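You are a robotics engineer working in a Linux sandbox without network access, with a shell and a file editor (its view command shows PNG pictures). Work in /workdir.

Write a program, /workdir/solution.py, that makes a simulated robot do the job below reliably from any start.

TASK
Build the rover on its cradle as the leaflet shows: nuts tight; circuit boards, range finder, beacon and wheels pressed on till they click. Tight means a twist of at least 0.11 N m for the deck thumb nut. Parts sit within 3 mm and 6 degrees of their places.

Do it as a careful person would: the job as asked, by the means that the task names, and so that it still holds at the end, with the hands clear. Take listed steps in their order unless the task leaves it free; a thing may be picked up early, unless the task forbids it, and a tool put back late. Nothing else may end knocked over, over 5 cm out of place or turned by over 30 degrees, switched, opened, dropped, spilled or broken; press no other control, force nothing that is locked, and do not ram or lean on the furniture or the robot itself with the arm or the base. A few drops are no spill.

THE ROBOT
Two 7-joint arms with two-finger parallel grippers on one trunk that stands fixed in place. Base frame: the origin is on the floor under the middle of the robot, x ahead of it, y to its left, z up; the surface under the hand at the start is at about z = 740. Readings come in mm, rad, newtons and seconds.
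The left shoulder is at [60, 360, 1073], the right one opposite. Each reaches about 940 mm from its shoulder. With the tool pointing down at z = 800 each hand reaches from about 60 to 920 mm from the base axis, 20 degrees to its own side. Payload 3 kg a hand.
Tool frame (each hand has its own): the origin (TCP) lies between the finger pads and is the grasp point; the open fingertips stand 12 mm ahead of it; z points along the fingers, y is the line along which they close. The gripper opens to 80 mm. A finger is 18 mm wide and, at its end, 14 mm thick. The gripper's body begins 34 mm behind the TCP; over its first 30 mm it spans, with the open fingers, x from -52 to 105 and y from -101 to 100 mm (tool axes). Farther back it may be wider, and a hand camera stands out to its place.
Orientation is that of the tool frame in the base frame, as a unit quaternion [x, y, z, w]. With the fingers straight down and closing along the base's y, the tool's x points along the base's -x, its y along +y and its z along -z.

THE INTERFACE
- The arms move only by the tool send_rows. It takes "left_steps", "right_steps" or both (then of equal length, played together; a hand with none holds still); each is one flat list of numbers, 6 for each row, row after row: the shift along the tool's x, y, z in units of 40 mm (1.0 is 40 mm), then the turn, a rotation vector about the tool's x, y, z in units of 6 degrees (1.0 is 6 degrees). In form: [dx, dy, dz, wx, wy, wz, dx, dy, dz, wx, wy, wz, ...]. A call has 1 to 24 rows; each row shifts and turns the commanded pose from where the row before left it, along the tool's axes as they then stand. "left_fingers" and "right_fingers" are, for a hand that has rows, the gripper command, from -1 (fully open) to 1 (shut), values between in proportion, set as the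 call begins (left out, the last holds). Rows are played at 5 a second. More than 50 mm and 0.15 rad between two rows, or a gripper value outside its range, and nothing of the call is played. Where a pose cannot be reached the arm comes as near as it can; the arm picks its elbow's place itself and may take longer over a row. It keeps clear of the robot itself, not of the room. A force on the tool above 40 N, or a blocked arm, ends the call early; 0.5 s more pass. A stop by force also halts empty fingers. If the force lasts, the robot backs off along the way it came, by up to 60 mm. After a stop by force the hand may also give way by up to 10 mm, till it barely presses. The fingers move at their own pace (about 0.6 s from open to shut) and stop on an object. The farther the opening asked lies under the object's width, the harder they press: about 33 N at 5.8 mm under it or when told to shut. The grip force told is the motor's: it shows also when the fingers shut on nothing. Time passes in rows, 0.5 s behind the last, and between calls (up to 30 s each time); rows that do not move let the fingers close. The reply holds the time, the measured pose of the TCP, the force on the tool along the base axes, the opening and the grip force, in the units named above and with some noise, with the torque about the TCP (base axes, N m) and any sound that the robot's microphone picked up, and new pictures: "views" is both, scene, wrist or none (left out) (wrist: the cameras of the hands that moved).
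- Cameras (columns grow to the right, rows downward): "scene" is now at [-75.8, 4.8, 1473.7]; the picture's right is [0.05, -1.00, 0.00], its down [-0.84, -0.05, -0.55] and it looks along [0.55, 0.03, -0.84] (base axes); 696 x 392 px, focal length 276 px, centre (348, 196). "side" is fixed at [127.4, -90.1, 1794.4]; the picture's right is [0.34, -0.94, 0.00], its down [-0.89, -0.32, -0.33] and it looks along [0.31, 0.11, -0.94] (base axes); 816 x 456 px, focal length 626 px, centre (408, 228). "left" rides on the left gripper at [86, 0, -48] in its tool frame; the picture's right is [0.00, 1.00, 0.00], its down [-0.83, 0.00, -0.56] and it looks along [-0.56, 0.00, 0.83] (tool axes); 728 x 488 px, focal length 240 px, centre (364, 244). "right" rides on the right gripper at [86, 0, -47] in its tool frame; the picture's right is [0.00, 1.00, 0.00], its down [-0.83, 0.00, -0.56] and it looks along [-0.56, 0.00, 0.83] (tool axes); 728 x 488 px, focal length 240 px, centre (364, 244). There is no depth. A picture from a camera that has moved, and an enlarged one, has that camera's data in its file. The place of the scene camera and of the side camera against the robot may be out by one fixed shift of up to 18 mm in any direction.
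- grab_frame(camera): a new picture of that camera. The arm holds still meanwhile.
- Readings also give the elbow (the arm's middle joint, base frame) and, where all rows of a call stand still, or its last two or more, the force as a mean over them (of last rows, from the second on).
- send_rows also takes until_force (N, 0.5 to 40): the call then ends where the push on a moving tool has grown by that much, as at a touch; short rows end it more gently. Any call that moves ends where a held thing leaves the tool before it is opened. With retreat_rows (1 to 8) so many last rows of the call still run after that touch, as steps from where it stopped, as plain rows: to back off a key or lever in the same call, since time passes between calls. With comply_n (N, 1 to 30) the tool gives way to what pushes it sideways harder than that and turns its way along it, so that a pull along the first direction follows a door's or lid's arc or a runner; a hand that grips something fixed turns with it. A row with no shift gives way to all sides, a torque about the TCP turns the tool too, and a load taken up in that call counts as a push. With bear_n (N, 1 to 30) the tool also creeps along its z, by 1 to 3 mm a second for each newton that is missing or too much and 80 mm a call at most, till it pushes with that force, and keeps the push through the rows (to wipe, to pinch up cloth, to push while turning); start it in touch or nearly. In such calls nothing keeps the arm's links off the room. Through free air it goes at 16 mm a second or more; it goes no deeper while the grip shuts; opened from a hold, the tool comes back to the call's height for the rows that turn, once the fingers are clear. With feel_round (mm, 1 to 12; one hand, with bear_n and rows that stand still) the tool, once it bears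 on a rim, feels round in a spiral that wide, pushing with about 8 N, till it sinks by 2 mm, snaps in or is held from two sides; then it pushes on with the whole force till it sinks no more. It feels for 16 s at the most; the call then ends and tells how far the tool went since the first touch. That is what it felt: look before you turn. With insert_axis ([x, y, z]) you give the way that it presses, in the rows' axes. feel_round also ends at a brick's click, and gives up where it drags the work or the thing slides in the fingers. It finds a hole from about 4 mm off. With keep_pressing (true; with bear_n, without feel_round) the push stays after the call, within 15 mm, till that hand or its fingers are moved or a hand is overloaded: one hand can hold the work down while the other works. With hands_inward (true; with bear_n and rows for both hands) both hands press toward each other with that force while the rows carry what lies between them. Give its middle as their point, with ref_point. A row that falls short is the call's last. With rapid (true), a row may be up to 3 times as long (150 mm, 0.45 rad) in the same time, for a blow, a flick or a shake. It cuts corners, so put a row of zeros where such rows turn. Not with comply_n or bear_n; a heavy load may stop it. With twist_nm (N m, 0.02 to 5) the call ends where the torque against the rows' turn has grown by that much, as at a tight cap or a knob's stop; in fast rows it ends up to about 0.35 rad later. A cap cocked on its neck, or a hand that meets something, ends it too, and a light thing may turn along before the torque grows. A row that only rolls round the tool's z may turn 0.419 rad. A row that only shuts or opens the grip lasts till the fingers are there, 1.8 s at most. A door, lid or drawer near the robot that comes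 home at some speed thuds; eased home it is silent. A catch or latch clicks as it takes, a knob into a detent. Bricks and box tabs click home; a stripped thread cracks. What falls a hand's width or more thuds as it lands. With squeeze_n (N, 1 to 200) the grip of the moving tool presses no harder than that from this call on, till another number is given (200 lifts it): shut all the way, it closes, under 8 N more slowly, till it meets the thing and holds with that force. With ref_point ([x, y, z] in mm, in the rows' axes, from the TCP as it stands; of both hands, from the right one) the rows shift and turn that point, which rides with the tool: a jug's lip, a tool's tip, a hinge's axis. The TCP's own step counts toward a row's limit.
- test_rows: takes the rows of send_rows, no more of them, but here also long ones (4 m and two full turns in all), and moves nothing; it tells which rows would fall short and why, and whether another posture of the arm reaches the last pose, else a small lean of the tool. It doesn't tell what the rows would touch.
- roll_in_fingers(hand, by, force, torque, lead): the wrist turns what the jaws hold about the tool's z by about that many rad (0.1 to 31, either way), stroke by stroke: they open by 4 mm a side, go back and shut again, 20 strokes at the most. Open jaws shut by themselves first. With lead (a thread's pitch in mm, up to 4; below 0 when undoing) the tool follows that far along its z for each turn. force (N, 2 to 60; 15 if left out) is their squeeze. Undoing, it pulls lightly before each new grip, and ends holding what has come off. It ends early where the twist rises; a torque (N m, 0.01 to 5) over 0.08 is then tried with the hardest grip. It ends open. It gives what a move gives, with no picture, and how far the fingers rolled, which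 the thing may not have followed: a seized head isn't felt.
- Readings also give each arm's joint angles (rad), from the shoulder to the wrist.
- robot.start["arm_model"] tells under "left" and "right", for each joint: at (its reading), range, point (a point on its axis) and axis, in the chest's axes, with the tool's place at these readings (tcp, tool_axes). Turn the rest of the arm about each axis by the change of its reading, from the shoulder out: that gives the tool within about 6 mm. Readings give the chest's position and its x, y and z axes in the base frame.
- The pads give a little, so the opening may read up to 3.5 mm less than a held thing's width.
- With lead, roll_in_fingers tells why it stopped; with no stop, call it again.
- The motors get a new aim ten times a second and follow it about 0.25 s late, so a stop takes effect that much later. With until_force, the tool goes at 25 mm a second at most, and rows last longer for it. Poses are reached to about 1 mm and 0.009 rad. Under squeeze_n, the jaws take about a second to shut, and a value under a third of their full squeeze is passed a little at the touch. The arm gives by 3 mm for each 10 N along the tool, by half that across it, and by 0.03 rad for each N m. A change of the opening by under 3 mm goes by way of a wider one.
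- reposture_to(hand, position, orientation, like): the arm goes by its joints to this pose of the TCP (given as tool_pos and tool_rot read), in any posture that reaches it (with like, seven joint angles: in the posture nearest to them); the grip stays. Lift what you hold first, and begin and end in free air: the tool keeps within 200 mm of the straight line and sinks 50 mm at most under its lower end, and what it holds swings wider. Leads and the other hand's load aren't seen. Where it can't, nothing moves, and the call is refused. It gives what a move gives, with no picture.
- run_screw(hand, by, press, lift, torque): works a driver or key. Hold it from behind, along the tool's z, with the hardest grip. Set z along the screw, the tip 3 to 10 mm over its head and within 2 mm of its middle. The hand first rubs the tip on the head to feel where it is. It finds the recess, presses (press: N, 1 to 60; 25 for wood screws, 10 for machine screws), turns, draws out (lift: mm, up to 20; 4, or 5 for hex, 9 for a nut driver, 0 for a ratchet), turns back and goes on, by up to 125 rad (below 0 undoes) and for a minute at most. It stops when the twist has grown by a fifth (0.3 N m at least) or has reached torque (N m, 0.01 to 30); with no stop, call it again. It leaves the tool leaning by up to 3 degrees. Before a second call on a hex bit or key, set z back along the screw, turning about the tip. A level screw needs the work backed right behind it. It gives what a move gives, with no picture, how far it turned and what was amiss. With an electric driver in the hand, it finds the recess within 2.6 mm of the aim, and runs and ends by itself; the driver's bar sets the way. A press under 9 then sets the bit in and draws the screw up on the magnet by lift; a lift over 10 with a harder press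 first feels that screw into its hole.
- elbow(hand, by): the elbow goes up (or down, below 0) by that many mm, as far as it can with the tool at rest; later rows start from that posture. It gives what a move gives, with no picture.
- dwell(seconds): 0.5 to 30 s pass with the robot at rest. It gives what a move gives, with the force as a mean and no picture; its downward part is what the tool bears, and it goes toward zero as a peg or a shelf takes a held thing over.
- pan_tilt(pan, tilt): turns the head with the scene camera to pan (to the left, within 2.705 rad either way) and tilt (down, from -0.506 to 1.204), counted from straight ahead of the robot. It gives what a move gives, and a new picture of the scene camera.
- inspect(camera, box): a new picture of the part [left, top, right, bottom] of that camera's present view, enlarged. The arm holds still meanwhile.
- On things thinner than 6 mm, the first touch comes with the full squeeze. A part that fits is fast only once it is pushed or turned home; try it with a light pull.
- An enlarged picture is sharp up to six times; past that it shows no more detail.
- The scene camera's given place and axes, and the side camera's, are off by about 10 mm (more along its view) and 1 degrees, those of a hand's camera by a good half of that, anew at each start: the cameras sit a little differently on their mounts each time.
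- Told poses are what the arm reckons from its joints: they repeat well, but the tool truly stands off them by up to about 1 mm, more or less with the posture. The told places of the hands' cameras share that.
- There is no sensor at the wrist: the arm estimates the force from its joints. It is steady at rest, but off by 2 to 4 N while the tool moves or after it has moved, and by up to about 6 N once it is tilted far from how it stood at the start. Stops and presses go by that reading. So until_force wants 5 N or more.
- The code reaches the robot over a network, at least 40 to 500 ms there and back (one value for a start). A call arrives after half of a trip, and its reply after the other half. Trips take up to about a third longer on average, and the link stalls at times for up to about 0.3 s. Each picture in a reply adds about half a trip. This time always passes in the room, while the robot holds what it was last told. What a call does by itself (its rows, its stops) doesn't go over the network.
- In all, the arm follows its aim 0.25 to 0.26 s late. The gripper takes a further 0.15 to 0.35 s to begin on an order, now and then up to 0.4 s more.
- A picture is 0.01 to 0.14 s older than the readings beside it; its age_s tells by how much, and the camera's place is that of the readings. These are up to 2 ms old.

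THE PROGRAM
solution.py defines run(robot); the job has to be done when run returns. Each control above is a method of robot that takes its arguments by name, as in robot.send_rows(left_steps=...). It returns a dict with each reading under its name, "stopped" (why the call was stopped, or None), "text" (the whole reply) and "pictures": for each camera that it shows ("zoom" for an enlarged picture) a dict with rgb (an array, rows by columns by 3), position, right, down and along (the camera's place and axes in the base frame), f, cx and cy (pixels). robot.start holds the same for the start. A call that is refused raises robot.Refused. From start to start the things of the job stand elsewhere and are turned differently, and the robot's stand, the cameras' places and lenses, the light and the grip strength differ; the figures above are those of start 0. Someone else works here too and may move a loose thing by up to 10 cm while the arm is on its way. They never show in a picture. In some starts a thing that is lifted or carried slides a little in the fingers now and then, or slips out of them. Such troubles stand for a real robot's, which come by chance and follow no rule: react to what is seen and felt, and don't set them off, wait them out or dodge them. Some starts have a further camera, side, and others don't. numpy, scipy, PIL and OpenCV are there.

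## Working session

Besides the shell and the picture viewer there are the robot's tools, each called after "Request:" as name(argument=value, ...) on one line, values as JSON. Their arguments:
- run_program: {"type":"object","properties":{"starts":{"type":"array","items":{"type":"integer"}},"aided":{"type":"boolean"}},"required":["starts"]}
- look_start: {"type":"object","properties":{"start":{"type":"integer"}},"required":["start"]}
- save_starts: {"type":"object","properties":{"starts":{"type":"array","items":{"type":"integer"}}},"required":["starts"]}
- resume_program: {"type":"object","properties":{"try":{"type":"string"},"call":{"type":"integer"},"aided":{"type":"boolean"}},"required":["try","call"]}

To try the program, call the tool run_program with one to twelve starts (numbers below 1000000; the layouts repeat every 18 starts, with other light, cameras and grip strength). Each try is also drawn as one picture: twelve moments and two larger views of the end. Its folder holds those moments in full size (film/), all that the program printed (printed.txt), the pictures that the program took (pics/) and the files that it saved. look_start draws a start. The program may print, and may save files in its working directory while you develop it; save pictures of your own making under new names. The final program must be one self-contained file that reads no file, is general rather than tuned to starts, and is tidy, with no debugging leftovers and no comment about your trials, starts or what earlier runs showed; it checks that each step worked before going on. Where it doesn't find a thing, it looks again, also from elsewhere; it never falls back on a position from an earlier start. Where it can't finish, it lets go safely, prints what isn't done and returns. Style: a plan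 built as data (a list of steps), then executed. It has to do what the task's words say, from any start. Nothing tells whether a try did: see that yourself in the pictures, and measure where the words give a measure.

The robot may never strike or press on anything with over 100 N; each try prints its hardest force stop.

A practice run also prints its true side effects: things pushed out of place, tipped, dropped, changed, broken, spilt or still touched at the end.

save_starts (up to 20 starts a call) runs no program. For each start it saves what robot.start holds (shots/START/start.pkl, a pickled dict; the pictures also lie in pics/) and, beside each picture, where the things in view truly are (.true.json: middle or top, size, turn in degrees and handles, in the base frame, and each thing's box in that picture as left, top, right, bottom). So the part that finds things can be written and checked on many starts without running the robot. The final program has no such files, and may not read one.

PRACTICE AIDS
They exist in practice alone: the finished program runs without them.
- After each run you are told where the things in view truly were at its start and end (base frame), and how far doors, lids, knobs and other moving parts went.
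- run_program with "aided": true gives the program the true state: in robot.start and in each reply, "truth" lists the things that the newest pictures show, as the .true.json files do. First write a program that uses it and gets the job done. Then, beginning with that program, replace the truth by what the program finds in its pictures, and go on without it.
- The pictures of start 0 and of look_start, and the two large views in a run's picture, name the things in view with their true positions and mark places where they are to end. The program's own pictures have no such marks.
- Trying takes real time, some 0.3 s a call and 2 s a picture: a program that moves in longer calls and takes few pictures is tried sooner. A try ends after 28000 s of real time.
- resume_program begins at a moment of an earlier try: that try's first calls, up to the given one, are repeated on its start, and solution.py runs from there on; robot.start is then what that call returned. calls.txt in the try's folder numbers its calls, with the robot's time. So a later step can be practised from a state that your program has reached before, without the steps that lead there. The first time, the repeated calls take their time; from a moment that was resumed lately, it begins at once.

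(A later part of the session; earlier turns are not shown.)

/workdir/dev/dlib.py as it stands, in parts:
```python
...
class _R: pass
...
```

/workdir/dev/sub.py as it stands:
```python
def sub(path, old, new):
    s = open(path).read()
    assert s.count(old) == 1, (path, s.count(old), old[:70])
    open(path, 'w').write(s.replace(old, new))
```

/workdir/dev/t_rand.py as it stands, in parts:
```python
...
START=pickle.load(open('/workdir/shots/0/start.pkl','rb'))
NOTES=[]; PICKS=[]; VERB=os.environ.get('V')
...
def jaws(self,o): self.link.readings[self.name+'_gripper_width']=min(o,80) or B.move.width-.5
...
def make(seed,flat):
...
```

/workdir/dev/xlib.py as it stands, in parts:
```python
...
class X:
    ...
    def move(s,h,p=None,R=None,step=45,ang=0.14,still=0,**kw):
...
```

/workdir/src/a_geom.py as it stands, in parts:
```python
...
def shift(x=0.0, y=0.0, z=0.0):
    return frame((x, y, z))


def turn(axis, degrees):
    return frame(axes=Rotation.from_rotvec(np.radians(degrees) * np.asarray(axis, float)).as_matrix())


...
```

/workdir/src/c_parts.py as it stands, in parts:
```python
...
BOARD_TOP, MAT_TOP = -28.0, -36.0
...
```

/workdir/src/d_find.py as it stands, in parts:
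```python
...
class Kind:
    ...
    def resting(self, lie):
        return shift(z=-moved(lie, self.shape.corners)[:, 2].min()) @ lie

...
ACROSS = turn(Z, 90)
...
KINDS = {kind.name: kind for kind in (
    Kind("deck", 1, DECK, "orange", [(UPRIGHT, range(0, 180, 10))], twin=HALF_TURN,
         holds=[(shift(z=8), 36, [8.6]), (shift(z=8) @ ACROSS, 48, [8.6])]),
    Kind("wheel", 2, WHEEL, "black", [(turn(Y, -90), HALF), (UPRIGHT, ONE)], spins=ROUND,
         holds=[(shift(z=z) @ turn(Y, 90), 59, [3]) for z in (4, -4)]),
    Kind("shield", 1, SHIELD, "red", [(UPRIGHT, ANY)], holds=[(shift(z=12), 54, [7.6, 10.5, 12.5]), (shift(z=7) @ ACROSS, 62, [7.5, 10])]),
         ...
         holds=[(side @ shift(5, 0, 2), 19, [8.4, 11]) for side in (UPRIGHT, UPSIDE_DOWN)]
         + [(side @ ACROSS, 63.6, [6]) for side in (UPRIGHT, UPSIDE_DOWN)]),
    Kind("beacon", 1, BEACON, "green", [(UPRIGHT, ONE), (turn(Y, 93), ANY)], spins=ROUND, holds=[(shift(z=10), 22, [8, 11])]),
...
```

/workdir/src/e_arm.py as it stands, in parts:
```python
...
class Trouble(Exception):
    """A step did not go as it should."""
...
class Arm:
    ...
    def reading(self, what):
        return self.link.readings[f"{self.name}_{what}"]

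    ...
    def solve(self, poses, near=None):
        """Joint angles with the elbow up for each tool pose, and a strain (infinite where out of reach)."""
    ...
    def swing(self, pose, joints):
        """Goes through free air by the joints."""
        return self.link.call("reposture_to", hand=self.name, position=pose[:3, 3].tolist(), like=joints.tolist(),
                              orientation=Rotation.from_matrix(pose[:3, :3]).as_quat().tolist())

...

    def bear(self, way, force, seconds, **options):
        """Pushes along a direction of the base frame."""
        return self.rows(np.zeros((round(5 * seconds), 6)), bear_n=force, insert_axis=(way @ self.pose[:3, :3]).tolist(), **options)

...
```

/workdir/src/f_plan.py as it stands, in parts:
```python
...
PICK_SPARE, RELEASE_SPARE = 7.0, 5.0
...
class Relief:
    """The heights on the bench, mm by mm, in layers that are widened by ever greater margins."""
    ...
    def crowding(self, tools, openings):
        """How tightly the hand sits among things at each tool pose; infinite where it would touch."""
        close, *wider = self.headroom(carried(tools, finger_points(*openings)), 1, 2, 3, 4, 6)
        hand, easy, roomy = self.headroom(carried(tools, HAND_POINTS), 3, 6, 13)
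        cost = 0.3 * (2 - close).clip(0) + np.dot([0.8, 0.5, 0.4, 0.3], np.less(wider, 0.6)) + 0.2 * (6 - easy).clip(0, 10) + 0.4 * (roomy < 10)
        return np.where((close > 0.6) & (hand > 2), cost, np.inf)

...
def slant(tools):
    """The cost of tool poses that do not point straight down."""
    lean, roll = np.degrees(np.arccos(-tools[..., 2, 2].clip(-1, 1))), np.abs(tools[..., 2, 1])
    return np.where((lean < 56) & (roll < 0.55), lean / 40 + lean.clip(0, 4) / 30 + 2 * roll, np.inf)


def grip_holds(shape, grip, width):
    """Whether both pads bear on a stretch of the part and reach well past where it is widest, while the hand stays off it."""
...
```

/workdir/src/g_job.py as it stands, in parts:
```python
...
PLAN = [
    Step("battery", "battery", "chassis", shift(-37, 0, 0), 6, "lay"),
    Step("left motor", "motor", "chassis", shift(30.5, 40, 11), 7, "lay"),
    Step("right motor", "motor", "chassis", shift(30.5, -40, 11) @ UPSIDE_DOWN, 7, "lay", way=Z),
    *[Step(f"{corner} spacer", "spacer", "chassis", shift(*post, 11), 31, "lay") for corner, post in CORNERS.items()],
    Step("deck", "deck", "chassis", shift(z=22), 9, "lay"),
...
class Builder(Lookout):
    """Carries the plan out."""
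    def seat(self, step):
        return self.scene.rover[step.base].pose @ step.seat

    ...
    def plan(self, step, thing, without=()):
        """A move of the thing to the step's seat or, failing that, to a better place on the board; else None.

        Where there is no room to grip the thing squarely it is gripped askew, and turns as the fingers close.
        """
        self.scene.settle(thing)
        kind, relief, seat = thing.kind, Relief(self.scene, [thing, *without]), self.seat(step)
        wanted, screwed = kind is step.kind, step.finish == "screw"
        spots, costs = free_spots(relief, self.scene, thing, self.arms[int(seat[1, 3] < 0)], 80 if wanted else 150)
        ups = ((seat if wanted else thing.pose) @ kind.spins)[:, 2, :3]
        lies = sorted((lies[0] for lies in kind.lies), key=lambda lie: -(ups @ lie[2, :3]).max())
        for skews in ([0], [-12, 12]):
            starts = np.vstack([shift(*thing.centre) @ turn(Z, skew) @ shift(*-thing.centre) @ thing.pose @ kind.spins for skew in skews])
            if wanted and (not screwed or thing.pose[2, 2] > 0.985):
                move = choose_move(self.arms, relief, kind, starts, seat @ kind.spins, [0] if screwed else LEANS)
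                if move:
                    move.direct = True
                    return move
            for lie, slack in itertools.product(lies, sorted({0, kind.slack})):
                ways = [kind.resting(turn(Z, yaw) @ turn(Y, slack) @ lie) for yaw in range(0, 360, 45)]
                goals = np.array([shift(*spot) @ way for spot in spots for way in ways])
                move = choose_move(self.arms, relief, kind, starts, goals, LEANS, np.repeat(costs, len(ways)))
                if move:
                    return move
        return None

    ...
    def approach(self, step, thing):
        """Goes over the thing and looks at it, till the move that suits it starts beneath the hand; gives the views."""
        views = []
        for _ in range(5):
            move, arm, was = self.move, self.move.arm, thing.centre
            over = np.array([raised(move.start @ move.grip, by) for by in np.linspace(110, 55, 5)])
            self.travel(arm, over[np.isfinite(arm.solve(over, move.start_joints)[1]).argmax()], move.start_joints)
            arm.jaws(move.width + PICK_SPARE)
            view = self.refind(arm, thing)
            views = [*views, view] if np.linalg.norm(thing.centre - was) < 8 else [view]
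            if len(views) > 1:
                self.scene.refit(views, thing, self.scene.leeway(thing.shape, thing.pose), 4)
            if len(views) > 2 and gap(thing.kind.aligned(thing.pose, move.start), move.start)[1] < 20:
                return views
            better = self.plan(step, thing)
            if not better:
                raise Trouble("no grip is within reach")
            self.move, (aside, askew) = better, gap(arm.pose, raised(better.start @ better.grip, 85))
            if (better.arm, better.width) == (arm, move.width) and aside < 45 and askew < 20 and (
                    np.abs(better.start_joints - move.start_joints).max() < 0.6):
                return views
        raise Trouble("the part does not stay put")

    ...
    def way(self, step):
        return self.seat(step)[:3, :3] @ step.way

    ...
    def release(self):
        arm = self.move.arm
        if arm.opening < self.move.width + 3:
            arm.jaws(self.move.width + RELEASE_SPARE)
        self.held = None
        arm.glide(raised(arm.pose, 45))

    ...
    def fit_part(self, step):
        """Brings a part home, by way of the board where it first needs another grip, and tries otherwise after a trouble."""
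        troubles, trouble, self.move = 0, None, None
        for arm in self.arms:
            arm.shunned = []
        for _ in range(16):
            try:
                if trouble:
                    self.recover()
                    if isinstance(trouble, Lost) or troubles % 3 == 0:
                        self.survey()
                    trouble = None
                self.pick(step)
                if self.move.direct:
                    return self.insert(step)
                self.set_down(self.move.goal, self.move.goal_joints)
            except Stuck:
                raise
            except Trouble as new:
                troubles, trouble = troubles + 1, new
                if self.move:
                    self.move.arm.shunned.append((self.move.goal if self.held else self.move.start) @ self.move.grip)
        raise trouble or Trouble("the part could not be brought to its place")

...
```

View /workdir/v/ov.png

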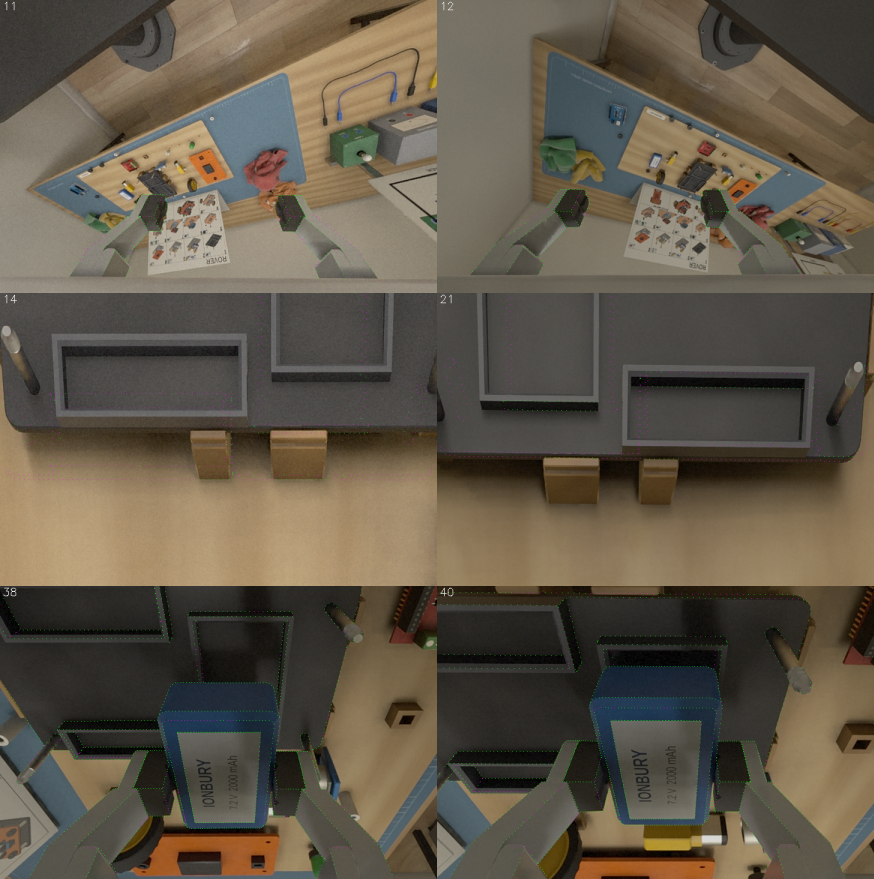

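```bash
cd /workdir; cat src/b_view.py
```

```text
# ----------------------------------------------------------------------------
# Pictures and the fitting of shapes to them
# ----------------------------------------------------------------------------

# For each material: the scatter of its hue, and its colours from shade to glare. Wood and mat lead with their usual one.
PALETTE = {
    "wood": (0.025, [(145, 115, 74), (205, 166, 110), (105, 82, 50), (72, 55, 33), (60, 41, 20), (42, 31, 17)]),
    "mat": (0.018, [(55, 72, 80), (84, 106, 116), (38, 50, 55), (24, 32, 35)]),
    "black": (0.035, [(11, 12, 11), (16, 13, 9), (29, 23, 14), (31, 29, 26), (41, 35, 27), (56, 53, 49)]),
    "yellow": (0.056, [(68, 45, 7), (73, 51, 16), (83, 54, 4), (154, 112, 15), (165, 122, 31), (172, 134, 50)]),
    "orange": (0.04, [(152, 61, 12), (149, 63, 20), (157, 70, 31), (149, 72, 40), (155, 83, 57), (167, 105, 81), (88, 36, 10)]),
    "red": (0.048, [(71, 22, 16), (103, 22, 16), (97, 26, 20), (114, 44, 38), (114, 59, 53), (134, 95, 86)]),
    "green": (0.06, [(42, 69, 25), (53, 67, 28), (40, 85, 33), (39, 100, 38), (81, 114, 65)]),
    "blue": (0.05, [(22, 35, 49), (38, 43, 51), (18, 52, 75), (27, 52, 71), (36, 67, 106), (56, 79, 111), (75, 90, 109)]),
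    "white": (0.03, [(160, 152, 131), (164, 161, 152), (225, 216, 192)]),
    "shade": (0.024, [(62, 60, 53), (84, 68, 46), (99, 84, 62), (101, 92, 76)]),
    "metal": (0.05, [(45, 42, 36), (81, 80, 74), (106, 84, 55), (125, 112, 87), (203, 196, 177)])}
TO_HUES = np.array([[1 / 3, 1, 0], [1 / 3, -1, -1], [1 / 3, 0, 1]], np.float32)


def tone(rgb):
    return np.log(np.asarray(rgb, np.float32) + 20)


def sample(image, pixels):
    maps = np.asarray(pixels, np.float32).reshape(len(pixels), -1, 2)
    values = cv2.remap(image, maps, None, cv2.INTER_LINEAR, borderMode=cv2.BORDER_REPLICATE)
    return values.reshape(np.shape(pixels)[:-1] + image.shape[2:])


class View:
    """One picture of a hand's camera."""

    def __init__(self, picture, tool, mount, opening):
        self.tool, self.camera, self.opening = tool, tool @ mount, opening
        self.hand = [(PALM, tool)] + [(FINGER, tool @ pose) for pose in finger_poses(opening)]
        self.hiders, self.table = self.hand, None
        self.f, self.centre = picture["f"], np.array([picture["cx"], picture["cy"]]) - 0.5
        self.rgb, self.size = picture["rgb"], np.array(picture["rgb"].shape[1::-1])
        self.tones = cv2.GaussianBlur(tone(self.rgb), (0, 0), 0.9)
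        self.grain = 1.5 * np.median(np.abs(np.diff(self.tones[::7], axis=1))) + 0.002

    def project(self, points):
        local = moved(inverse(self.camera), points)
        return self.centre + self.f * local[..., :2] / np.maximum(local[..., 2:], 1.0)

    def rays(self, pixels):
        flat = (np.asarray(pixels, float) - self.centre) / self.f
        return unit(np.concatenate([flat, np.ones_like(flat[..., :1])], -1)) @ self.camera[:3, :3].T

    def at_height(self, pixels, z):
        rays, eye = self.rays(pixels), self.camera[:3, 3]
        return eye + rays * (z - eye[2]) / np.minimum(rays[..., 2:], -0.02)

    def inside(self, pixels, margin=0):
        return ((pixels >= margin) & (pixels <= self.size - 1 - margin)).all(-1)

    def pixel_size(self, points):
        return moved(inverse(self.camera), points)[..., 2].clip(50).mean() / self.f

    def cast(self, shape, pose, pixels):
        return shape.cast(moved(inverse(pose), self.camera[:3, 3]), self.rays(pixels) @ pose[:3, :3])

    def free_depth(self, pixels):
        """How far each pixel's ray goes before something other than the sought thing stops it."""
        eye, rays, depth = self.camera[:3, 3], self.rays(pixels), np.full(len(pixels), np.inf)
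        for shape, pose in self.hiders:
            toward = moved(pose, shape.middle) - eye
            if (rays @ toward).max(initial=0) ** 2 >= toward @ toward - shape.radius ** 2:
                depth = np.minimum(depth, shape.cast(moved(inverse(pose), eye), rays @ pose[:3, :3])[0])
        return depth

    def covered(self):
        """The pixels that the hand and the known things take up."""
        mask = np.zeros(self.size[::-1], np.uint8)
        for shape, pose in self.hiders:
            for hull in shape.hulls:
                pixels = self.project(moved(pose, hull)).clip(-9000, 9000).astype(np.int32)
                if (moved(inverse(self.camera) @ pose, hull)[:, 2] > 1).any():
                    cv2.fillConvexPoly(mask, cv2.convexHull(pixels), 1)
        return cv2.dilate(mask, np.ones((5, 5), np.uint8))

    def sort_colours(self, ground, light):
        """Judges the light by the wood and mat among the ground points, then rates each colour in the picture."""
        pixels = self.project(ground)
        pixels = pixels[self.inside(pixels)][:30000]
        usual = tone([PALETTE[name][1][0] for name in ("wood", "mat")])
        lights = (sample(self.tones, pixels)[:, None] - usual).reshape(-1, 3) if len(pixels) else np.zeros((0, 3))
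        for tolerance in (0.15, 0.08, 0.05):
            alike = lights[np.linalg.norm((lights - light) @ TO_HUES[:, 1:], axis=1) < tolerance]
            if len(alike) > 0.05 * len(pixels):
                light = np.median(alike @ TO_HUES, axis=0) @ np.linalg.inv(TO_HUES)
        levels = ((cv2.GaussianBlur(self.tones, (0, 0), 0.8) - tone(0)) / 0.025).astype(np.int32)
        codes = (levels[..., 0] << 14) + (levels[..., 1] << 7) + levels[..., 2]
        present = np.bincount(codes.ravel()) > 0
        self.codes = (np.cumsum(present, dtype=np.int32) - 1)[codes]
        hues = ((((np.flatnonzero(present)[:, None] >> [14, 7, 0]) & 127) + 0.5) * 0.025 + tone(0)) @ TO_HUES
        density = []
        for scatter, colours in PALETTE.values():
            scatter = np.hypot(scatter, 0.015 + self.grain)
            apart = (hues[:, None] - np.minimum(tone(colours) + light, tone(255)) @ TO_HUES) / [0.22, scatter, scatter]
            density.append((1 + (apart ** 2).sum(2).min(1) / 8) ** -5.5 * (0.04 / scatter) ** 2)
        density = np.array(density)
        rivalry = np.where(np.arange(len(density)) <= MAT, 2.0, 0.3)[:, None] * density
        rivals = np.array([np.delete(rivalry, [i, METAL], 0).max(0) for i in range(len(density))])
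        self.table = np.vstack([density / (density + rivals + 0.002), np.full(len(hues), 0.5)]).T.astype(np.float32)
        self.table[:, SHADE] = self.table[:, [WHITE, SHADE]].max(1)
        self.table[:, METAL] = 0.6 * (density[METAL] / (density[METAL] + 0.01)) * (1 - 0.5 * self.table[:, :2].max(1))
        return light

    def likeness(self, pixels, material=slice(None)):
        """From 0 to 1: how much the pixels look like a material, or like each."""
        x, y = np.moveaxis(np.round(pixels).clip(0, self.size - 1).astype(int), -1, 0)
        return self.table[self.codes[y, x], material]


def doubt(across, up, tilt, yaw, axes=np.eye(3)):
    """The covariance of a pose that is known to within so many mm and degrees; across and tilt may be pairs."""
    spread = np.kron(np.eye(2), axes) * np.r_[np.ones(2) * across, up, np.radians(np.r_[np.ones(2) * tilt, yaw])]
    return spread @ spread.T


class Edges:
    """The visible edge points of a shape in a view, each with the picture's edges found beside it."""

    def __init__(self, view, shape, pose, reach):
        self.view = view
        eye = view.camera[:3, 3]
        scale = view.pixel_size(moved(pose, shape.corners))
        points, along = shape.outline(moved(inverse(pose), eye), 4 * scale)
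        world = moved(pose, points)
        pixels = view.project(world)
        world, along, pixels = (values[view.inside(pixels, 3)] for values in (world, along, pixels))
        across = unit(view.project(world + 0.1 * along @ pose[:3, :3].T) - pixels)[:, ::-1] * [1, -1]
        distance = np.linalg.norm(world - eye, axis=1)
        (depth_a, face_a), (depth_b, face_b) = (view.cast(shape, pose, pixels + s * across) for s in (-0.8, 0.8))
        kinds = shape.looks(np.c_[face_a, face_b], pose)
        creased = (shape.normals[face_a] * shape.normals[face_b]).sum(1) < 0.9
        keep = np.maximum(depth_a, depth_b) > distance - 0.4 - 3 * scale
        keep &= np.where((kinds < 0).any(1), (kinds >= 0).any(1), creased | (shape.materials[face_a] != shape.materials[face_b]))
        for s in (-1, 1):
            keep[keep] = view.free_depth(pixels[keep] + s * across[keep] * (2 + 0.3 / scale)) > distance[keep] - 1.5
        self.points, self.across, self.kinds, self.count = world[keep], across[keep], kinds[keep], keep.sum()
        if self.count:
            local = moved(inverse(view.camera), self.points)
            self.scale = local[:, 2:] / view.f
            direction = np.c_[self.across, -(self.across * local[:, :2]).sum(1) / local[:, 2]] @ view.camera[:3, :3].T
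            self.slopes = np.c_[direction, np.cross(self.points - pose[:3, 3], direction)]
            self.noise = (0.05 + 0.5 * scale) ** 2 * (1 + self.count / 60)
            self.bias = doubt(0.1, 0.1, 0.1, 0.1)
            self.bias[:3, :3] += np.outer(pose[:3, 3] - eye, pose[:3, 3] - eye) * (0.15 / shape.radius) ** 2
            self.search(pixels[keep], max(reach / scale, 4.0))

    def search(self, pixels, reach):
        """Keeps the four likeliest edges on the line across each point."""
        view, across = self.view, self.across
        steps = np.arange(-np.ceil(reach) - 2, np.ceil(reach) + 3)
        line = pixels[:, None] + steps[:, None] * across[:, None]
        aside = (across[:, ::-1] * [1, -1])[:, None]
        tones = sum(sample(view.tones, line + k * aside) for k in (-2, 0, 2)) / 3
        slope = np.linalg.norm(tones[:, 2:] - tones[:, :-2], axis=2) / 2
        before, here, after = slope[:, :-2], slope[:, 1:-1], slope[:, 2:]
        peak = (here > before) & (here >= after)
        offsets = steps[2:-2] + np.where(peak, 0.5 * (after - before) / np.maximum(2 * here - before - after, 1e-6), 0)
        strength = (here - 1.5 * view.grain).clip(0)
        strength = peak * strength / (strength + 0.03) * view.inside(line[:, 2:-2], 2)
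        strength *= np.minimum(1, 1.5 * here / cv2.dilate(here, np.ones((1, 9), np.uint8)).clip(1e-6))
        if view.table is not None:
            strength *= self.colour_support(line[:, 2:-2])
        best = np.argsort(-strength * np.exp(-0.5 * (offsets / reach) ** 2), axis=1)[:, :4]
        self.strength = np.take_along_axis(strength, best, 1)
        self.offsets = np.take_along_axis(offsets, best, 1) * self.scale

    def colour_support(self, line):
        """How well the colours on both sides of each place on the lines suit the expected materials."""
        support = np.ones(line.shape[:2])
        for side, sign in enumerate((-1, 1)):
            own, other = self.kinds[:, [side]], self.kinds[:, [1 - side]]
            pixels = line + sign * 3 * self.across[:, None]
            support *= np.where(own >= 0, np.minimum(1, 0.25 + 1.5 * self.view.likeness(pixels, own)),
                                1 - 0.6 * self.view.likeness(pixels, other) * (other < METAL))
        return support

    def match(self, twists, spread):
        """For each twist of the pose and each point: the miss in mm that is left, and how well it is borne out."""
        miss = self.offsets - (twists @ self.slopes.T)[..., None]
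        share = self.strength * np.exp(-0.5 * (miss / np.maximum(spread, 0.9 * self.scale)) ** 2)
        total = share.sum(2)
        return (share * miss).sum(2) / (total + 1e-9), total / (total + 0.25)


def fit(sights, pose, covariance, reach, expected=None):
    """Draws the pose to where the shapes' edges are in the views; sights lists (view, shape).

    Each stage halves the reach, and follows several first guesses side by side.
    Gives the pose and the share of the edges that the pictures bear out.
    """
    expected, prior, support = pose if expected is None else expected, inverse(covariance), 0.0
    around = np.radians(range(0, 360, 45))
    guesses = np.zeros((len(around) + 1, 6))
    guesses[1:, :3] = np.c_[np.cos(around), np.sin(around)] @ sights[-1][0].camera[:3, :2].T
    for span in reach / 2 ** np.arange(np.ceil(np.log2(max(reach / 0.6, 1))) + 1):
        seen = [edges for edges in (Edges(view, shape, pose, span) for view, shape in sights) if edges.count > 5]
        if not seen:
            break
        twists, home = 0.6 * span * guesses, twist_between(pose, expected)
        for spread in span * np.array([0.5, 0.4, 0.3, 0.25, 0.2, 0.2]):
            information, pull = prior, ((home - twists) @ prior)[..., None]
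            for edges in seen:
                miss, weight = edges.match(twists, spread)
                weighted = edges.slopes.T * weight[:, None] / edges.noise
                sure = weighted @ edges.slopes
                damping = inverse(np.eye(6) + sure @ edges.bias)
                information, pull = information + damping @ sure, pull + damping @ (weighted @ miss[..., None])
            twists = twists + np.linalg.solve(information, pull)[..., 0]
        supports = np.hstack([edges.match(twists, max(0.15 * span, 0.12))[1] for edges in seen]).mean(1)
        supports -= 0.01 * np.log1p(((twists - home) @ prior * (twists - home)).sum(1))
        pose, support = nudged(pose, twists[supports.argmax()]), supports.max()
    return pose, support


def best_fit(sights, pose, covariance, reach, expected=None):
    """The best of several fits that set out from all round the pose."""
    expected = pose if expected is None else expected
    steps = np.vstack([np.zeros(3), np.eye(3), -np.eye(3)]) @ sights[-1][0].tool[:3, :3].T
    return max((fit(sights, shift(*0.8 * reach * step) @ pose, covariance, reach, expected) for step in steps),
               key=lambda result: result[1])


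def belied(view, shape, pose):
    """Whether the view should show the shape at this pose, and does not."""
    edges = Edges(view, shape, pose, 1.0)
    return edges.count > 40 and edges.match(np.zeros((1, 6)), 0.3)[1].mean() < 0.25


def calibrate(views):
    """The camera's true mount, from pictures of the fingers at different openings with the arm at rest."""
    grid = np.arange(-18, 19, 2.0)
    offsets = np.array(list(itertools.product(grid, grid, grid)))
    pad = Shape(FINGER.solids[:1]).skin(4.0)
    greys, score = [cv2.GaussianBlur(view.tones.mean(2), (0, 0), 2) for view in views], 0
    for view, grey in zip(views, greys):
        view.hiders, view.camera = [], inverse(view.tool) @ view.camera
        points = np.vstack([moved(pose, pad) for pose in finger_poses(view.opening)])
        darker = np.max(greys, axis=0) - grey
        score = score + sample(darker.clip(0, 0.5) - grey, view.project(points + offsets[:, None])).mean(1)
    sights = [(view, Shape([solid for pose in finger_poses(view.opening) for solid in placed(pose, FINGER.solids)]))
              for view in views]
    pose, support = fit(sights, shift(*offsets[score.argmax()]), doubt(8, 8, 1.5, 1.5), 4.0)
    return inverse(pose) @ views[0].camera, support
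```

```bash
cd /workdir; cat dev/slips.py | head -30; python dev/slips.py 2>&1 | tail -40; cat dev/t_rand.py
```

```text
import glob,re,sys
for f in sorted(glob.glob('/workdir/runs/*/log.txt')):
    step=None; grab=None; ch=None; picks=0
    L=open(f).read().split('\n')
    for i,l in enumerate(L):
        if l.startswith('==='): step=l[4:].split(' after')[0]
        m=re.search(r'rover v.* at \[\s*([-\d.]+)\s+([-\d.]+)',l)
        if m: ch=(float(m[1]),float(m[2]))
        m=re.match(r'#(\d+) (\d+)s (\w+) (\w).*-> \[([-\d.]+), ([-\d.]+), ([-\d.]+)\].* w([\d.]+) g([\d.]+)',l)
        if not m: continue
        n,t,hand,p,w=int(m[1]),int(m[2]),m[4],[float(m[k]) for k in (5,6,7)],float(m[8])
        if "_fingers': 1.0" in l and w>5: grab=(t,hand,p,w,n); picks+=1
        elif grab and hand==grab[1] and ("_fingers'" in l or 'roll' in l): grab=None
        elif grab and ('left the tool' in l or (hand==grab[1] and w<grab[3]-4)):
            print(f.split('/')[-2],step,'#',n,'calls after',n-grab[4],'dt',t-grab[0],'moved',[round(a-b) for a,b in zip(p,grab[2])] if hand==grab[1] else '-','rel rover',ch and [round(p[0]-ch[0]),round(p[1]-ch[1]),round(p[2]-776)], 'pick',picks); grab=None
015_start100 rear right spacer # 125 calls after 1 dt 1 moved [0, 0, 60] rel rover [53, 109, 53] pick 5
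015_start102 deck # 174 calls after 1 dt 2 moved [0, 0, 60] rel rover [9, 261, 56] pick 8
015_start108 battery # 34 calls after 1 dt 2 moved [0, 0, 60] rel rover [-3, -235, 52] pick 1
015_start108 controller # 355 calls after 1 dt 2 moved [0, 0, 60] rel rover [-44, -436, 38] pick 16
018_start122 rear right nut # 277 calls after 1 dt 1 moved [0, 0, 60] rel rover [-95, -113, 47] pick 11
018_start123 battery # 34 calls after 1 dt 1 moved [-1, 0, 61] rel rover [-83, -386, 44] pick 1
018_start123 range finder # 455 calls after 1 dt 2 moved [0, 0, 60] rel rover [72, -297, 59] pick 19
018_start123 range finder # 540 calls after 1 dt 1 moved [0, 1, 60] rel rover [34, -279, 53] pick 22
018_start129 right wheel # 434 calls after 2 dt 3 moved [-9, 71, 52] rel rover [53, -82, 58] pick 19
019_start155 left motor # 56 calls after 1 dt 1 moved [0, 0, 60] rel rover [-44, 148, 54] pick 2
019_start155 controller # 343 calls after 1 dt 1 moved [0, 0, 60] rel rover [-31, -253, 46] pick 15
019_start160 left motor # 59 calls after 1 dt 1 moved [0, 0, 59] rel rover [-42, 148, 52] pick 2
019_start160 front left nut # 318 calls after 2 dt 4 moved [-82, 354, 109] rel rover [-76, 42, 95] pick 14
# kinematic dry run on random layouts: t_rand.py first last [flat]
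exec(open('/workdir/dev/dlib.py').read())
START=pickle.load(open('/workdir/shots/0/start.pkl','rb'))
NOTES=[]; PICKS=[]; VERB=os.environ.get('V')
def put(arm,pose,joints):
    r=arm.link.readings; r[arm.name+'_tool_pos']=pose[:3,3].copy(); r[arm.name+'_tool_rot']=Rotation.from_matrix(pose[:3,:3]).as_quat(); r[arm.name+'_joint angles']=joints
    return {'stopped':None}
Arm.swing=put
def glide(self,pose,stride=25,**k):
    lim=self.limits; self.limits=lim-[[.1,.1,.1,.4,.1,.25,.1],[-.1]*7]
    (j,),(s,)=self.solve(pose,self.joints); self.limits=lim
    if not np.isfinite(s): NOTES.append(f'glide? {self.name} {pose[:3,3].round()} t{tilt(pose):.0f} q{j.round(1)}')
    return put(self,pose,j)
Arm.glide=glide
def jaws(self,o): self.link.readings[self.name+'_gripper_width']=min(o,80) or B.move.width-.5
Arm.jaws=jaws; Arm.bear=lambda *a,**k:None
Builder.look=lambda *a,**k:None; Scene.refit=lambda *a,**k:1.0; belied=lambda *a:False
Builder.sight=Builder.check_grip=Builder.check_seated=lambda *a:None
Builder.lay=Builder.press=Builder.screw=lambda *a:True
def refind(self,arm,thing): thing.pose=shift(*RNG.normal(0,.3,2),0)@thing.pose
Builder.refind=refind
def survey(self,offset=(0,0,0)):
    for arm in self.arms:
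        st=pointing_down((0,0,0),90*arm.side,20); st[:3,3]=moved(self.scene.bench,np.add((-30,225,370),offset)*(1,arm.side,1))-(st@MOUNT)[:3,3]; self.travel(arm,st); arm.jaws(80)
Builder.survey=survey
_sd=Builder.set_down
def set_down(self,goal,joints):
    th=self.held; _sd(self,goal,joints); th.pose=goal
    if th.kind.slack and 5<tilt(goal)<25: th.pose=shift(*goal[:2,3],self.scene.bench[2,3]+BOARD_TOP)@th.kind.resting(UPRIGHT if goal[2,2]>0 else UPSIDE_DOWN)
Builder.set_down=set_down
_pk=Builder.pick
def pick(self,step):
    _pk(self,step); m=self.move; PICKS.append(self.held.kind.name)
    if VERB: a,c=m.start@m.grip,m.goal@m.grip; print(f'    {step.name:18} {self.held.kind.name} {m.arm.name[0]} {m.direct} w{m.width} grip {m.grip[:3,3].round(1)} take {a[:3,3].round()} t{tilt(a):.0f} leave {c[:3,3].round()} t{tilt(c):.0f}')
Builder.pick=pick
_ti=Trouble.__init__
def ti(self,*a): NOTES.append('!'+a[0]); _ti(self,*a)
Trouble.__init__=ti
def make(seed,flat):
    global RNG
    RNG=rng=np.random.default_rng(seed); C=shift(rng.choice([480,530,580,630,680]),rng.choice([0,0,-50,-150]),775.8); sc=Scene(C); K=KINDS
    sc.loose=[Thing(K['deck'],C@shift(10,262,-18))]+[Thing(K['motor'],C@shift(-49,148*s,-17)@(UPRIGHT if s>0 else UPSIDE_DOWN)) for s in SIDES]
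    def drop(kind,lie,box):
        rel=Relief(sc); sk=kind.skin
        for _ in range(3000):
            p=C@shift(rng.uniform(*box[0]),rng.uniform(*box[1]),0)@turn(Z,rng.uniform(0,360))@kind.resting(lie); pts=moved(p,sk); pb=sc.past_board(pts)
            if pb.min()<1 and pb.max()>-1 or moved(inverse(C),pts)[:,0].min()<-238: continue
            p=shift(z=BOARD_TOP if pb.max()<0 else MAT_TOP)@p
            if rel.headroom(moved(p,sk)[None],4)[0,0]>-.1: sc.loose.append(Thing(kind,shift(z=6*(kind.name=='shield'))@p)); return
        raise SystemError
    for s in SIDES:
        if rng.random()<flat: drop(K['wheel'],[UPRIGHT,UPSIDE_DOWN,turn(X,90)][rng.integers(3)],((-20,140),sorted((s*70,s*230))))
        else: sc.loose.append(Thing(K['wheel'],C@shift(60,150*s,2)@turn(X,-90*s)))
    def lie(*o): return o[rng.choice(len(o)//2,p=o[1::2])*2]
    for n in ('battery','controller','shield'): drop(K[n],UPRIGHT,((-200,180),(-450,-40)))
    drop(K['finder'],lie(UPRIGHT,.76,turn(Y,90),.12,turn(Y,-85),.12),((-220,60),(-270,370)))
    drop(K['beacon'],lie(turn(Y,93),1.),((-200,-60),(-220,270))) if rng.random()<.2 else None
    if not any(t.kind is K['beacon'] for t in sc.loose): drop(K['beacon'],UPRIGHT,((-200,-60),(-220,270)))
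    for _ in range(4): drop(K['nut'],lie(UPRIGHT,.87,turn(Y,90),.1,UPSIDE_DOWN,.03),((-228,160),(-430,120)))
    for _ in range(4): drop(K['spacer'],lie(UPRIGHT,.85,turn(Y,90),.15),((-230,140),(-110,390)))
    return sc
if __name__=='__main__':
  for seed in range(int(sys.argv[1]),int(sys.argv[2])+1):
    rb=_R(); rb.start=START; B=Builder(rb); B.scene=make(seed,float((sys.argv+[0])[3])); t0=time.process_time(); res='ok'; out=[]; PICKS.clear()
    for a in B.arms: a.swing(a.home,a.solve(a.home)[0][0])
    for st in PLAN:
        NOTES.clear(); n=len(PICKS)
        try: B.fit_part(st)
        except Trouble as e:
            res='FAIL'; th=[t for t in B.scene.loose if t.kind is st.kind][0]
            out.append(f'   FAIL {st.name} {e} at {(th.centre-B.scene.bench[:3,3]).round()} abs {th.centre.round()} t{tilt(th.pose):.0f} z{th.pose[2,2]:.0f} near {[(o.kind.name,round(np.linalg.norm(o.centre-th.centre))) for o in B.scene.loose if o is not th and np.linalg.norm(o.centre-th.centre)<110]} picks {PICKS[n:]}')
            B.scene.loose.remove(th); th.pose=B.seat(st); B.scene.rover[st.name]=th; B.held=None
            for a in B.arms: a.swing(a.home,a.solve(a.home)[0][0])
            continue
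        if NOTES or len(PICKS)-n>3: out.append(f'   {st.name} picks {PICKS[n:]} {list(dict.fromkeys(NOTES))[:3]}')
    print(seed,res,B.scene.bench[:2,3],'picks',len(PICKS),f'{time.process_time()-t0:.0f}s',*['\n'+o for o in out],flush=True)
```

```bash
cd /workdir; rm -rf src_old6; cp -r src src_old6; python - <<'E'
exec(open('/workdir/dev/sub.py').read())
# 1. letting go is checked
sub('src/e_arm.py','''    def bear(self, way''','''    def let_go(self, opening):
        """Opens the fingers so far, and farther as long as they press on something."""
        self.jaws(opening)
        for wider in np.arange(self.opening + 5, 85, 5):
            if self.reading("grasp_force") > 1:
                self.jaws(wider)

    def bear(self, way''')
sub('src/g_job.py','''            arm.jaws(move.width + PICK_SPARE)
            raise Trouble("the grip missed")''','''            arm.let_go(move.width + PICK_SPARE)
            raise Trouble("the grip missed")''')
sub('src/g_job.py','''        if arm.opening < self.move.width + 3:
            arm.jaws(self.move.width + RELEASE_SPARE)
''','''        arm.let_go(self.move.width + RELEASE_SPARE if arm.opening < self.move.width + 3 else arm.opening)
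''')
# 3. no free spot
sub('src/g_job.py','''itertools.product(lies, sorted({0, kind.slack})):''','''itertools.product(lies if len(spots) else [], sorted({0, kind.slack})):''')
# 4. the arm on the far side dislikes a sideways push
sub('src/g_job.py','''            arm.shunned = []
''','''            arm.shunned = [self.seat(step)] if arm.side * self.way(step)[1] > 0.5 else []
''')
E
cat > dev/t.py <<'E'
__name__='x'
exec(open('/workdir/dev/t_rand.py').read())
for seed in range(6):
  for roll in (90,180,-90):
    rb=_R(); rb.start=START; B=Builder(rb); B.scene=sc=make(seed,0); PICKS.clear(); NOTES.clear(); t0=time.process_time()
    for a in B.arms: a.swing(a.home,a.solve(a.home)[0][0])
    m=sc.loose[1]; K=m.kind
    m.pose=sc.bench@shift(-60,105,BOARD_TOP)@turn(Z,seed*50)@K.resting(turn(X,roll))
    sc.loose=[t for t in sc.loose if t is m or np.linalg.norm(t.centre-m.centre)>70 or t.kind is K]
    try: B.fit_part(PLAN[1]); r='ok'
    except Trouble as e: r=str(e)
    print(seed,roll,sc.bench[:2,3],r,len(PICKS),NOTES[:2],f'{time.process_time()-t0:.0f}s',flush=True)
E
timeout 500 python dev/t.py
```

```text
0 90 [680. -50.] the part could not be brought to its place 16 ['!the part could not be brought to its place'] 34s
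0 180 [680. -50.] the part could not be brought to its place 16 ['!the part could not be brought to its place'] 39s
0 -90 [680. -50.] the part could not be brought to its place 16 ['!the part could not be brought to its place'] 19s
1 90 [580. -50.] the part could not be brought to its place 16 ['!the part could not be brought to its place'] 21s
1 180 [580. -50.] the part could not be brought to its place 16 ['!the part could not be brought to its place'] 24s
1 -90 [580. -50.] ok 2 [] 2s
2 90 [680.   0.] the part could not be brought to its place 16 ['!the part could not be brought to its place'] 47s
2 180 [680.   0.] the part could not be brought to its place 16 ['!the part could not be brought to its place'] 57s
2 -90 [680.   0.] ok 2 [] 3s
3 90 [680.   0.] the part could not be brought to its place 16 ['!the part could not be brought to its place'] 33s
3 180 [680.   0.] the part could not be brought to its place 16 ['!the part could not be brought to its place'] 41s
3 -90 [680.   0.] ok 2 [] 2s
4 90 [ 630. -150.] the part could not be brought to its place 16 ['!the part could not be brought to its place'] 31s
4 180 [ 630. -150.] the part could not be brought to its place 16 ['!the part could not be brought to its place'] 35s
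4 -90 [ 630. -150.] the part could not be brought to its place 16 ['!the part could not be brought to its place'] 17s
5 90 [ 630. -150.] the part could not be brought to its place 16 ['!the part could not be brought to its place'] 24s
5 180 [ 630. -150.] the part could not be brought to its place 16 ['!the part could not be brought to its place'] 27s
5 -90 [ 630. -150.] the part could not be brought to its place 16 ['!the part could not be brought to its place'] 26s
```

```bash
cd /workdir; python - <<'E'
exec(open('/workdir/dev/sub.py').read())
sub('src/d_find.py','(side @ ACROSS, 63.6, [6])','(side @ ACROSS, 63.6, [6, 8.6])')
E
sed -i 's/for roll in (90,180,-90)/for roll in (90,180)/' dev/t.py; timeout 500 python dev/t.py
```

```text
0 90 [680. -50.] the part could not be brought to its place 16 ['!the part could not be brought to its place'] 42s
0 180 [680. -50.] the part could not be brought to its place 16 ['!the part could not be brought to its place'] 44s
1 90 [580. -50.] the part could not be brought to its place 16 ['!the part could not be brought to its place'] 27s
1 180 [580. -50.] the part could not be brought to its place 16 ['!the part could not be brought to its place'] 25s
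2 90 [680.   0.] the part could not be brought to its place 16 ['!the part could not be brought to its place'] 60s
2 180 [680.   0.] the part could not be brought to its place 16 ['!the part could not be brought to its place'] 61s
3 90 [680.   0.] the part could not be brought to its place 16 ['!the part could not be brought to its place'] 45s
3 180 [680.   0.] the part could not be brought to its place 16 ['!the part could not be brought to its place'] 48s
4 90 [ 630. -150.] the part could not be brought to its place 16 ['!the part could not be brought to its place'] 38s
4 180 [ 630. -150.] the part could not be brought to its place 16 ['!the part could not be brought to its place'] 38s
5 90 [ 630. -150.] the part could not be brought to its place 16 ['!the part could not be brought to its place'] 27s
5 180 [ 630. -150.] the part could not be brought to its place 16 ['!the part could not be brought to its place'] 28s
```

```bash
cd /workdir; cat > dev/t2.py <<'E'
__name__='x'
exec(open('/workdir/dev/t_rand.py').read())
K=KINDS['motor']
sc=make(1,0); sc.loose=[]; rel=Relief(sc)
for roll in (0,90,180):
  P=sc.bench@shift(-100,200,BOARD_TOP)@K.resting(turn(X,roll))
  for hi,(hold,width,depths) in enumerate(K.holds[2:]):
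    for depth in (6,8.6,10):
      row=[]
      for lean in range(-100,101,5):
        g=hold@turn(Y,180+lean)@shift(z=-depth); t=P@g
        if np.isfinite(slant(t[None]))[0]:
            row.append(f"{lean}:{'H' if grip_holds(K.shape,g,width) else '-'}{'c' if np.isfinite(rel.crowding(t[None],(width,width+7)))[0] else '-'}")
      if row: print(roll,hi,depth,' '.join(row))
E
python dev/t2.py
```

```text
0 0 6 -55:H- -50:H- -45:H- -40:H- -35:H- -30:H- -25:H- -20:H- -15:H- -10:H- -5:H- 0:H- 5:H- 10:H- 15:H- 20:H- 25:H- 30:H- 35:H- 40:H- 45:H- 50:H- 55:H-
0 0 8.6 -55:H- -50:H- -45:H- -40:H- -35:H- -30:Hc -25:Hc -20:Hc -15:Hc -10:H- -5:H- 0:H- 5:H- 10:H- 15:H- 20:H- 25:H- 30:H- 35:H- 40:H- 45:H- 50:H- 55:H-
0 0 10 -55:H- -50:H- -45:H- -40:H- -35:H- -30:Hc -25:Hc -20:Hc -15:Hc -10:Hc -5:Hc 0:Hc 5:H- 10:H- 15:H- 20:H- 25:H- 30:H- 35:H- 40:H- 45:H- 50:H- 55:H-
90 0 6 35:H- 40:H- 45:H- 50:H- 55:H- 60:H- 65:H- 70:H- 75:H- 80:H- 85:H- 90:H- 95:H- 100:H-
90 0 8.6 35:H- 40:H- 45:H- 50:H- 55:H- 60:Hc 65:H- 70:H- 75:H- 80:H- 85:H- 90:H- 95:H- 100:H-
90 0 10 35:H- 40:H- 45:H- 50:H- 55:H- 60:Hc 65:Hc 70:Hc 75:Hc 80:H- 85:H- 90:H- 95:H- 100:H-
90 1 6 -100:H- -95:H- -90:H- -85:H- -80:H- -75:H- -70:H- -65:H- -60:H- -55:H- -50:H- -45:H- -40:H- -35:H-
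90 1 8.6 -100:H- -95:H- -90:H- -85:H- -80:H- -75:H- -70:H- -65:H- -60:H- -55:H- -50:H- -45:H- -40:H- -35:H-
90 1 10 -100:H- -95:H- -90:H- -85:H- -80:H- -75:H- -70:H- -65:H- -60:H- -55:H- -50:H- -45:H- -40:H- -35:H-
180 1 6 -55:H- -50:H- -45:H- -40:H- -35:H- -30:H- -25:H- -20:H- -15:H- -10:H- -5:H- 0:H- 5:H- 10:H- 15:H- 20:H- 25:H- 30:H- 35:H- 40:H- 45:H- 50:H- 55:H-
180 1 8.6 -55:H- -50:H- -45:H- -40:H- -35:H- -30:Hc -25:Hc -20:Hc -15:Hc -10:H- -5:H- 0:H- 5:H- 10:H- 15:H- 20:H- 25:H- 30:H- 35:H- 40:H- 45:H- 50:H- 55:H-
180 1 10 -55:H- -50:H- -45:H- -40:H- -35:H- -30:Hc -25:Hc -20:Hc -15:Hc -10:Hc -5:Hc 0:Hc 5:H- 10:H- 15:H- 20:H- 25:H- 30:H- 35:H- 40:H- 45:H- 50:H- 55:H-
```

```bash
cd /workdir; sed -i 's/shift(-100,200,BOARD_TOP)/shift(-80,-230,BOARD_TOP)/' dev/t2.py; python dev/t2.py; sed -i 's/for seed in range(6)/for seed in range(1,2)/; s/(90,180)/(90,)/' dev/t.py; V=1 python dev/t.py | head -5
```

```text
0 0 6 -55:H- -50:H- -45:H- -40:H- -35:H- -30:Hc -25:Hc -20:Hc -15:Hc -10:Hc -5:Hc 0:Hc 5:Hc 10:Hc 15:Hc 20:Hc 25:Hc 30:Hc 35:Hc 40:Hc 45:Hc 50:Hc 55:H-
0 0 8.6 -55:H- -50:H- -45:H- -40:H- -35:H- -30:Hc -25:Hc -20:Hc -15:Hc -10:Hc -5:Hc 0:Hc 5:Hc 10:Hc 15:Hc 20:Hc 25:Hc 30:Hc 35:Hc 40:Hc 45:Hc 50:Hc 55:H-
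0 0 10 -55:H- -50:H- -45:H- -40:H- -35:H- -30:Hc -25:Hc -20:Hc -15:Hc -10:Hc -5:Hc 0:Hc 5:Hc 10:Hc 15:Hc 20:Hc 25:Hc 30:Hc 35:Hc 40:Hc 45:Hc 50:Hc 55:H-
90 0 6 35:H- 40:H- 45:H- 50:H- 55:H- 60:Hc 65:Hc 70:Hc 75:Hc 80:Hc 85:Hc 90:Hc 95:Hc 100:Hc
90 0 8.6 35:H- 40:H- 45:H- 50:H- 55:H- 60:Hc 65:Hc 70:Hc 75:Hc 80:Hc 85:Hc 90:Hc 95:Hc 100:Hc
90 0 10 35:H- 40:H- 45:H- 50:H- 55:H- 60:Hc 65:Hc 70:Hc 75:Hc 80:Hc 85:Hc 90:Hc 95:Hc 100:Hc
90 1 6 -100:Hc -95:Hc -90:Hc -85:Hc -80:Hc -75:Hc -70:Hc -65:Hc -60:Hc -55:Hc -50:H- -45:H- -40:H- -35:H-
90 1 8.6 -100:Hc -95:Hc -90:Hc -85:Hc -80:Hc -75:Hc -70:Hc -65:Hc -60:Hc -55:Hc -50:Hc -45:Hc -40:Hc -35:H-
90 1 10 -100:Hc -95:Hc -90:Hc -85:Hc -80:Hc -75:Hc -70:Hc -65:Hc -60:Hc -55:Hc -50:Hc -45:Hc -40:Hc -35:H-
180 1 6 -55:H- -50:H- -45:H- -40:H- -35:H- -30:Hc -25:Hc -20:Hc -15:Hc -10:Hc -5:Hc 0:Hc 5:Hc 10:Hc 15:Hc 20:Hc 25:Hc 30:Hc 35:Hc 40:Hc 45:Hc 50:Hc 55:H-
180 1 8.6 -55:H- -50:H- -45:H- -40:H- -35:H- -30:Hc -25:Hc -20:Hc -15:Hc -10:Hc -5:Hc 0:Hc 5:Hc 10:Hc 15:Hc 20:Hc 25:Hc 30:Hc 35:Hc 40:Hc 45:Hc 50:Hc 55:H-
180 1 10 -55:H- -50:H- -45:H- -40:H- -35:H- -30:Hc -25:Hc -20:Hc -15:Hc -10:Hc -5:Hc 0:Hc 5:Hc 10:Hc 15:Hc 20:Hc 25:Hc 30:Hc 35:Hc 40:Hc 45:Hc 50:Hc 55:H-
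    left motor         motor r False w63.6 grip [0. 6. 0.] take [520.  55. 763.] t0 leave [ 600. -340.  763.] t0
    left motor         motor r False w19.0 grip [  5.   -0.  -10.4] take [ 536. -198.  769.] t0 leave [ 435. -200.  769.] t0
    left motor         motor r False w19.0 grip [  5.   -0.  -10.4] take [ 435. -201.  769.] t0 leave [ 514. -204.  769.] t0
    left motor         motor r False w19.0 grip [  5.   -0.  -10.4] take [ 514. -203.  769.] t0 leave [ 435. -170.  769.] t0
    left motor         motor r False w19.0 grip [  5.   -0.  -10.4] take [ 435. -170.  769.] t0 leave [ 514. -204.  769.] t0
```

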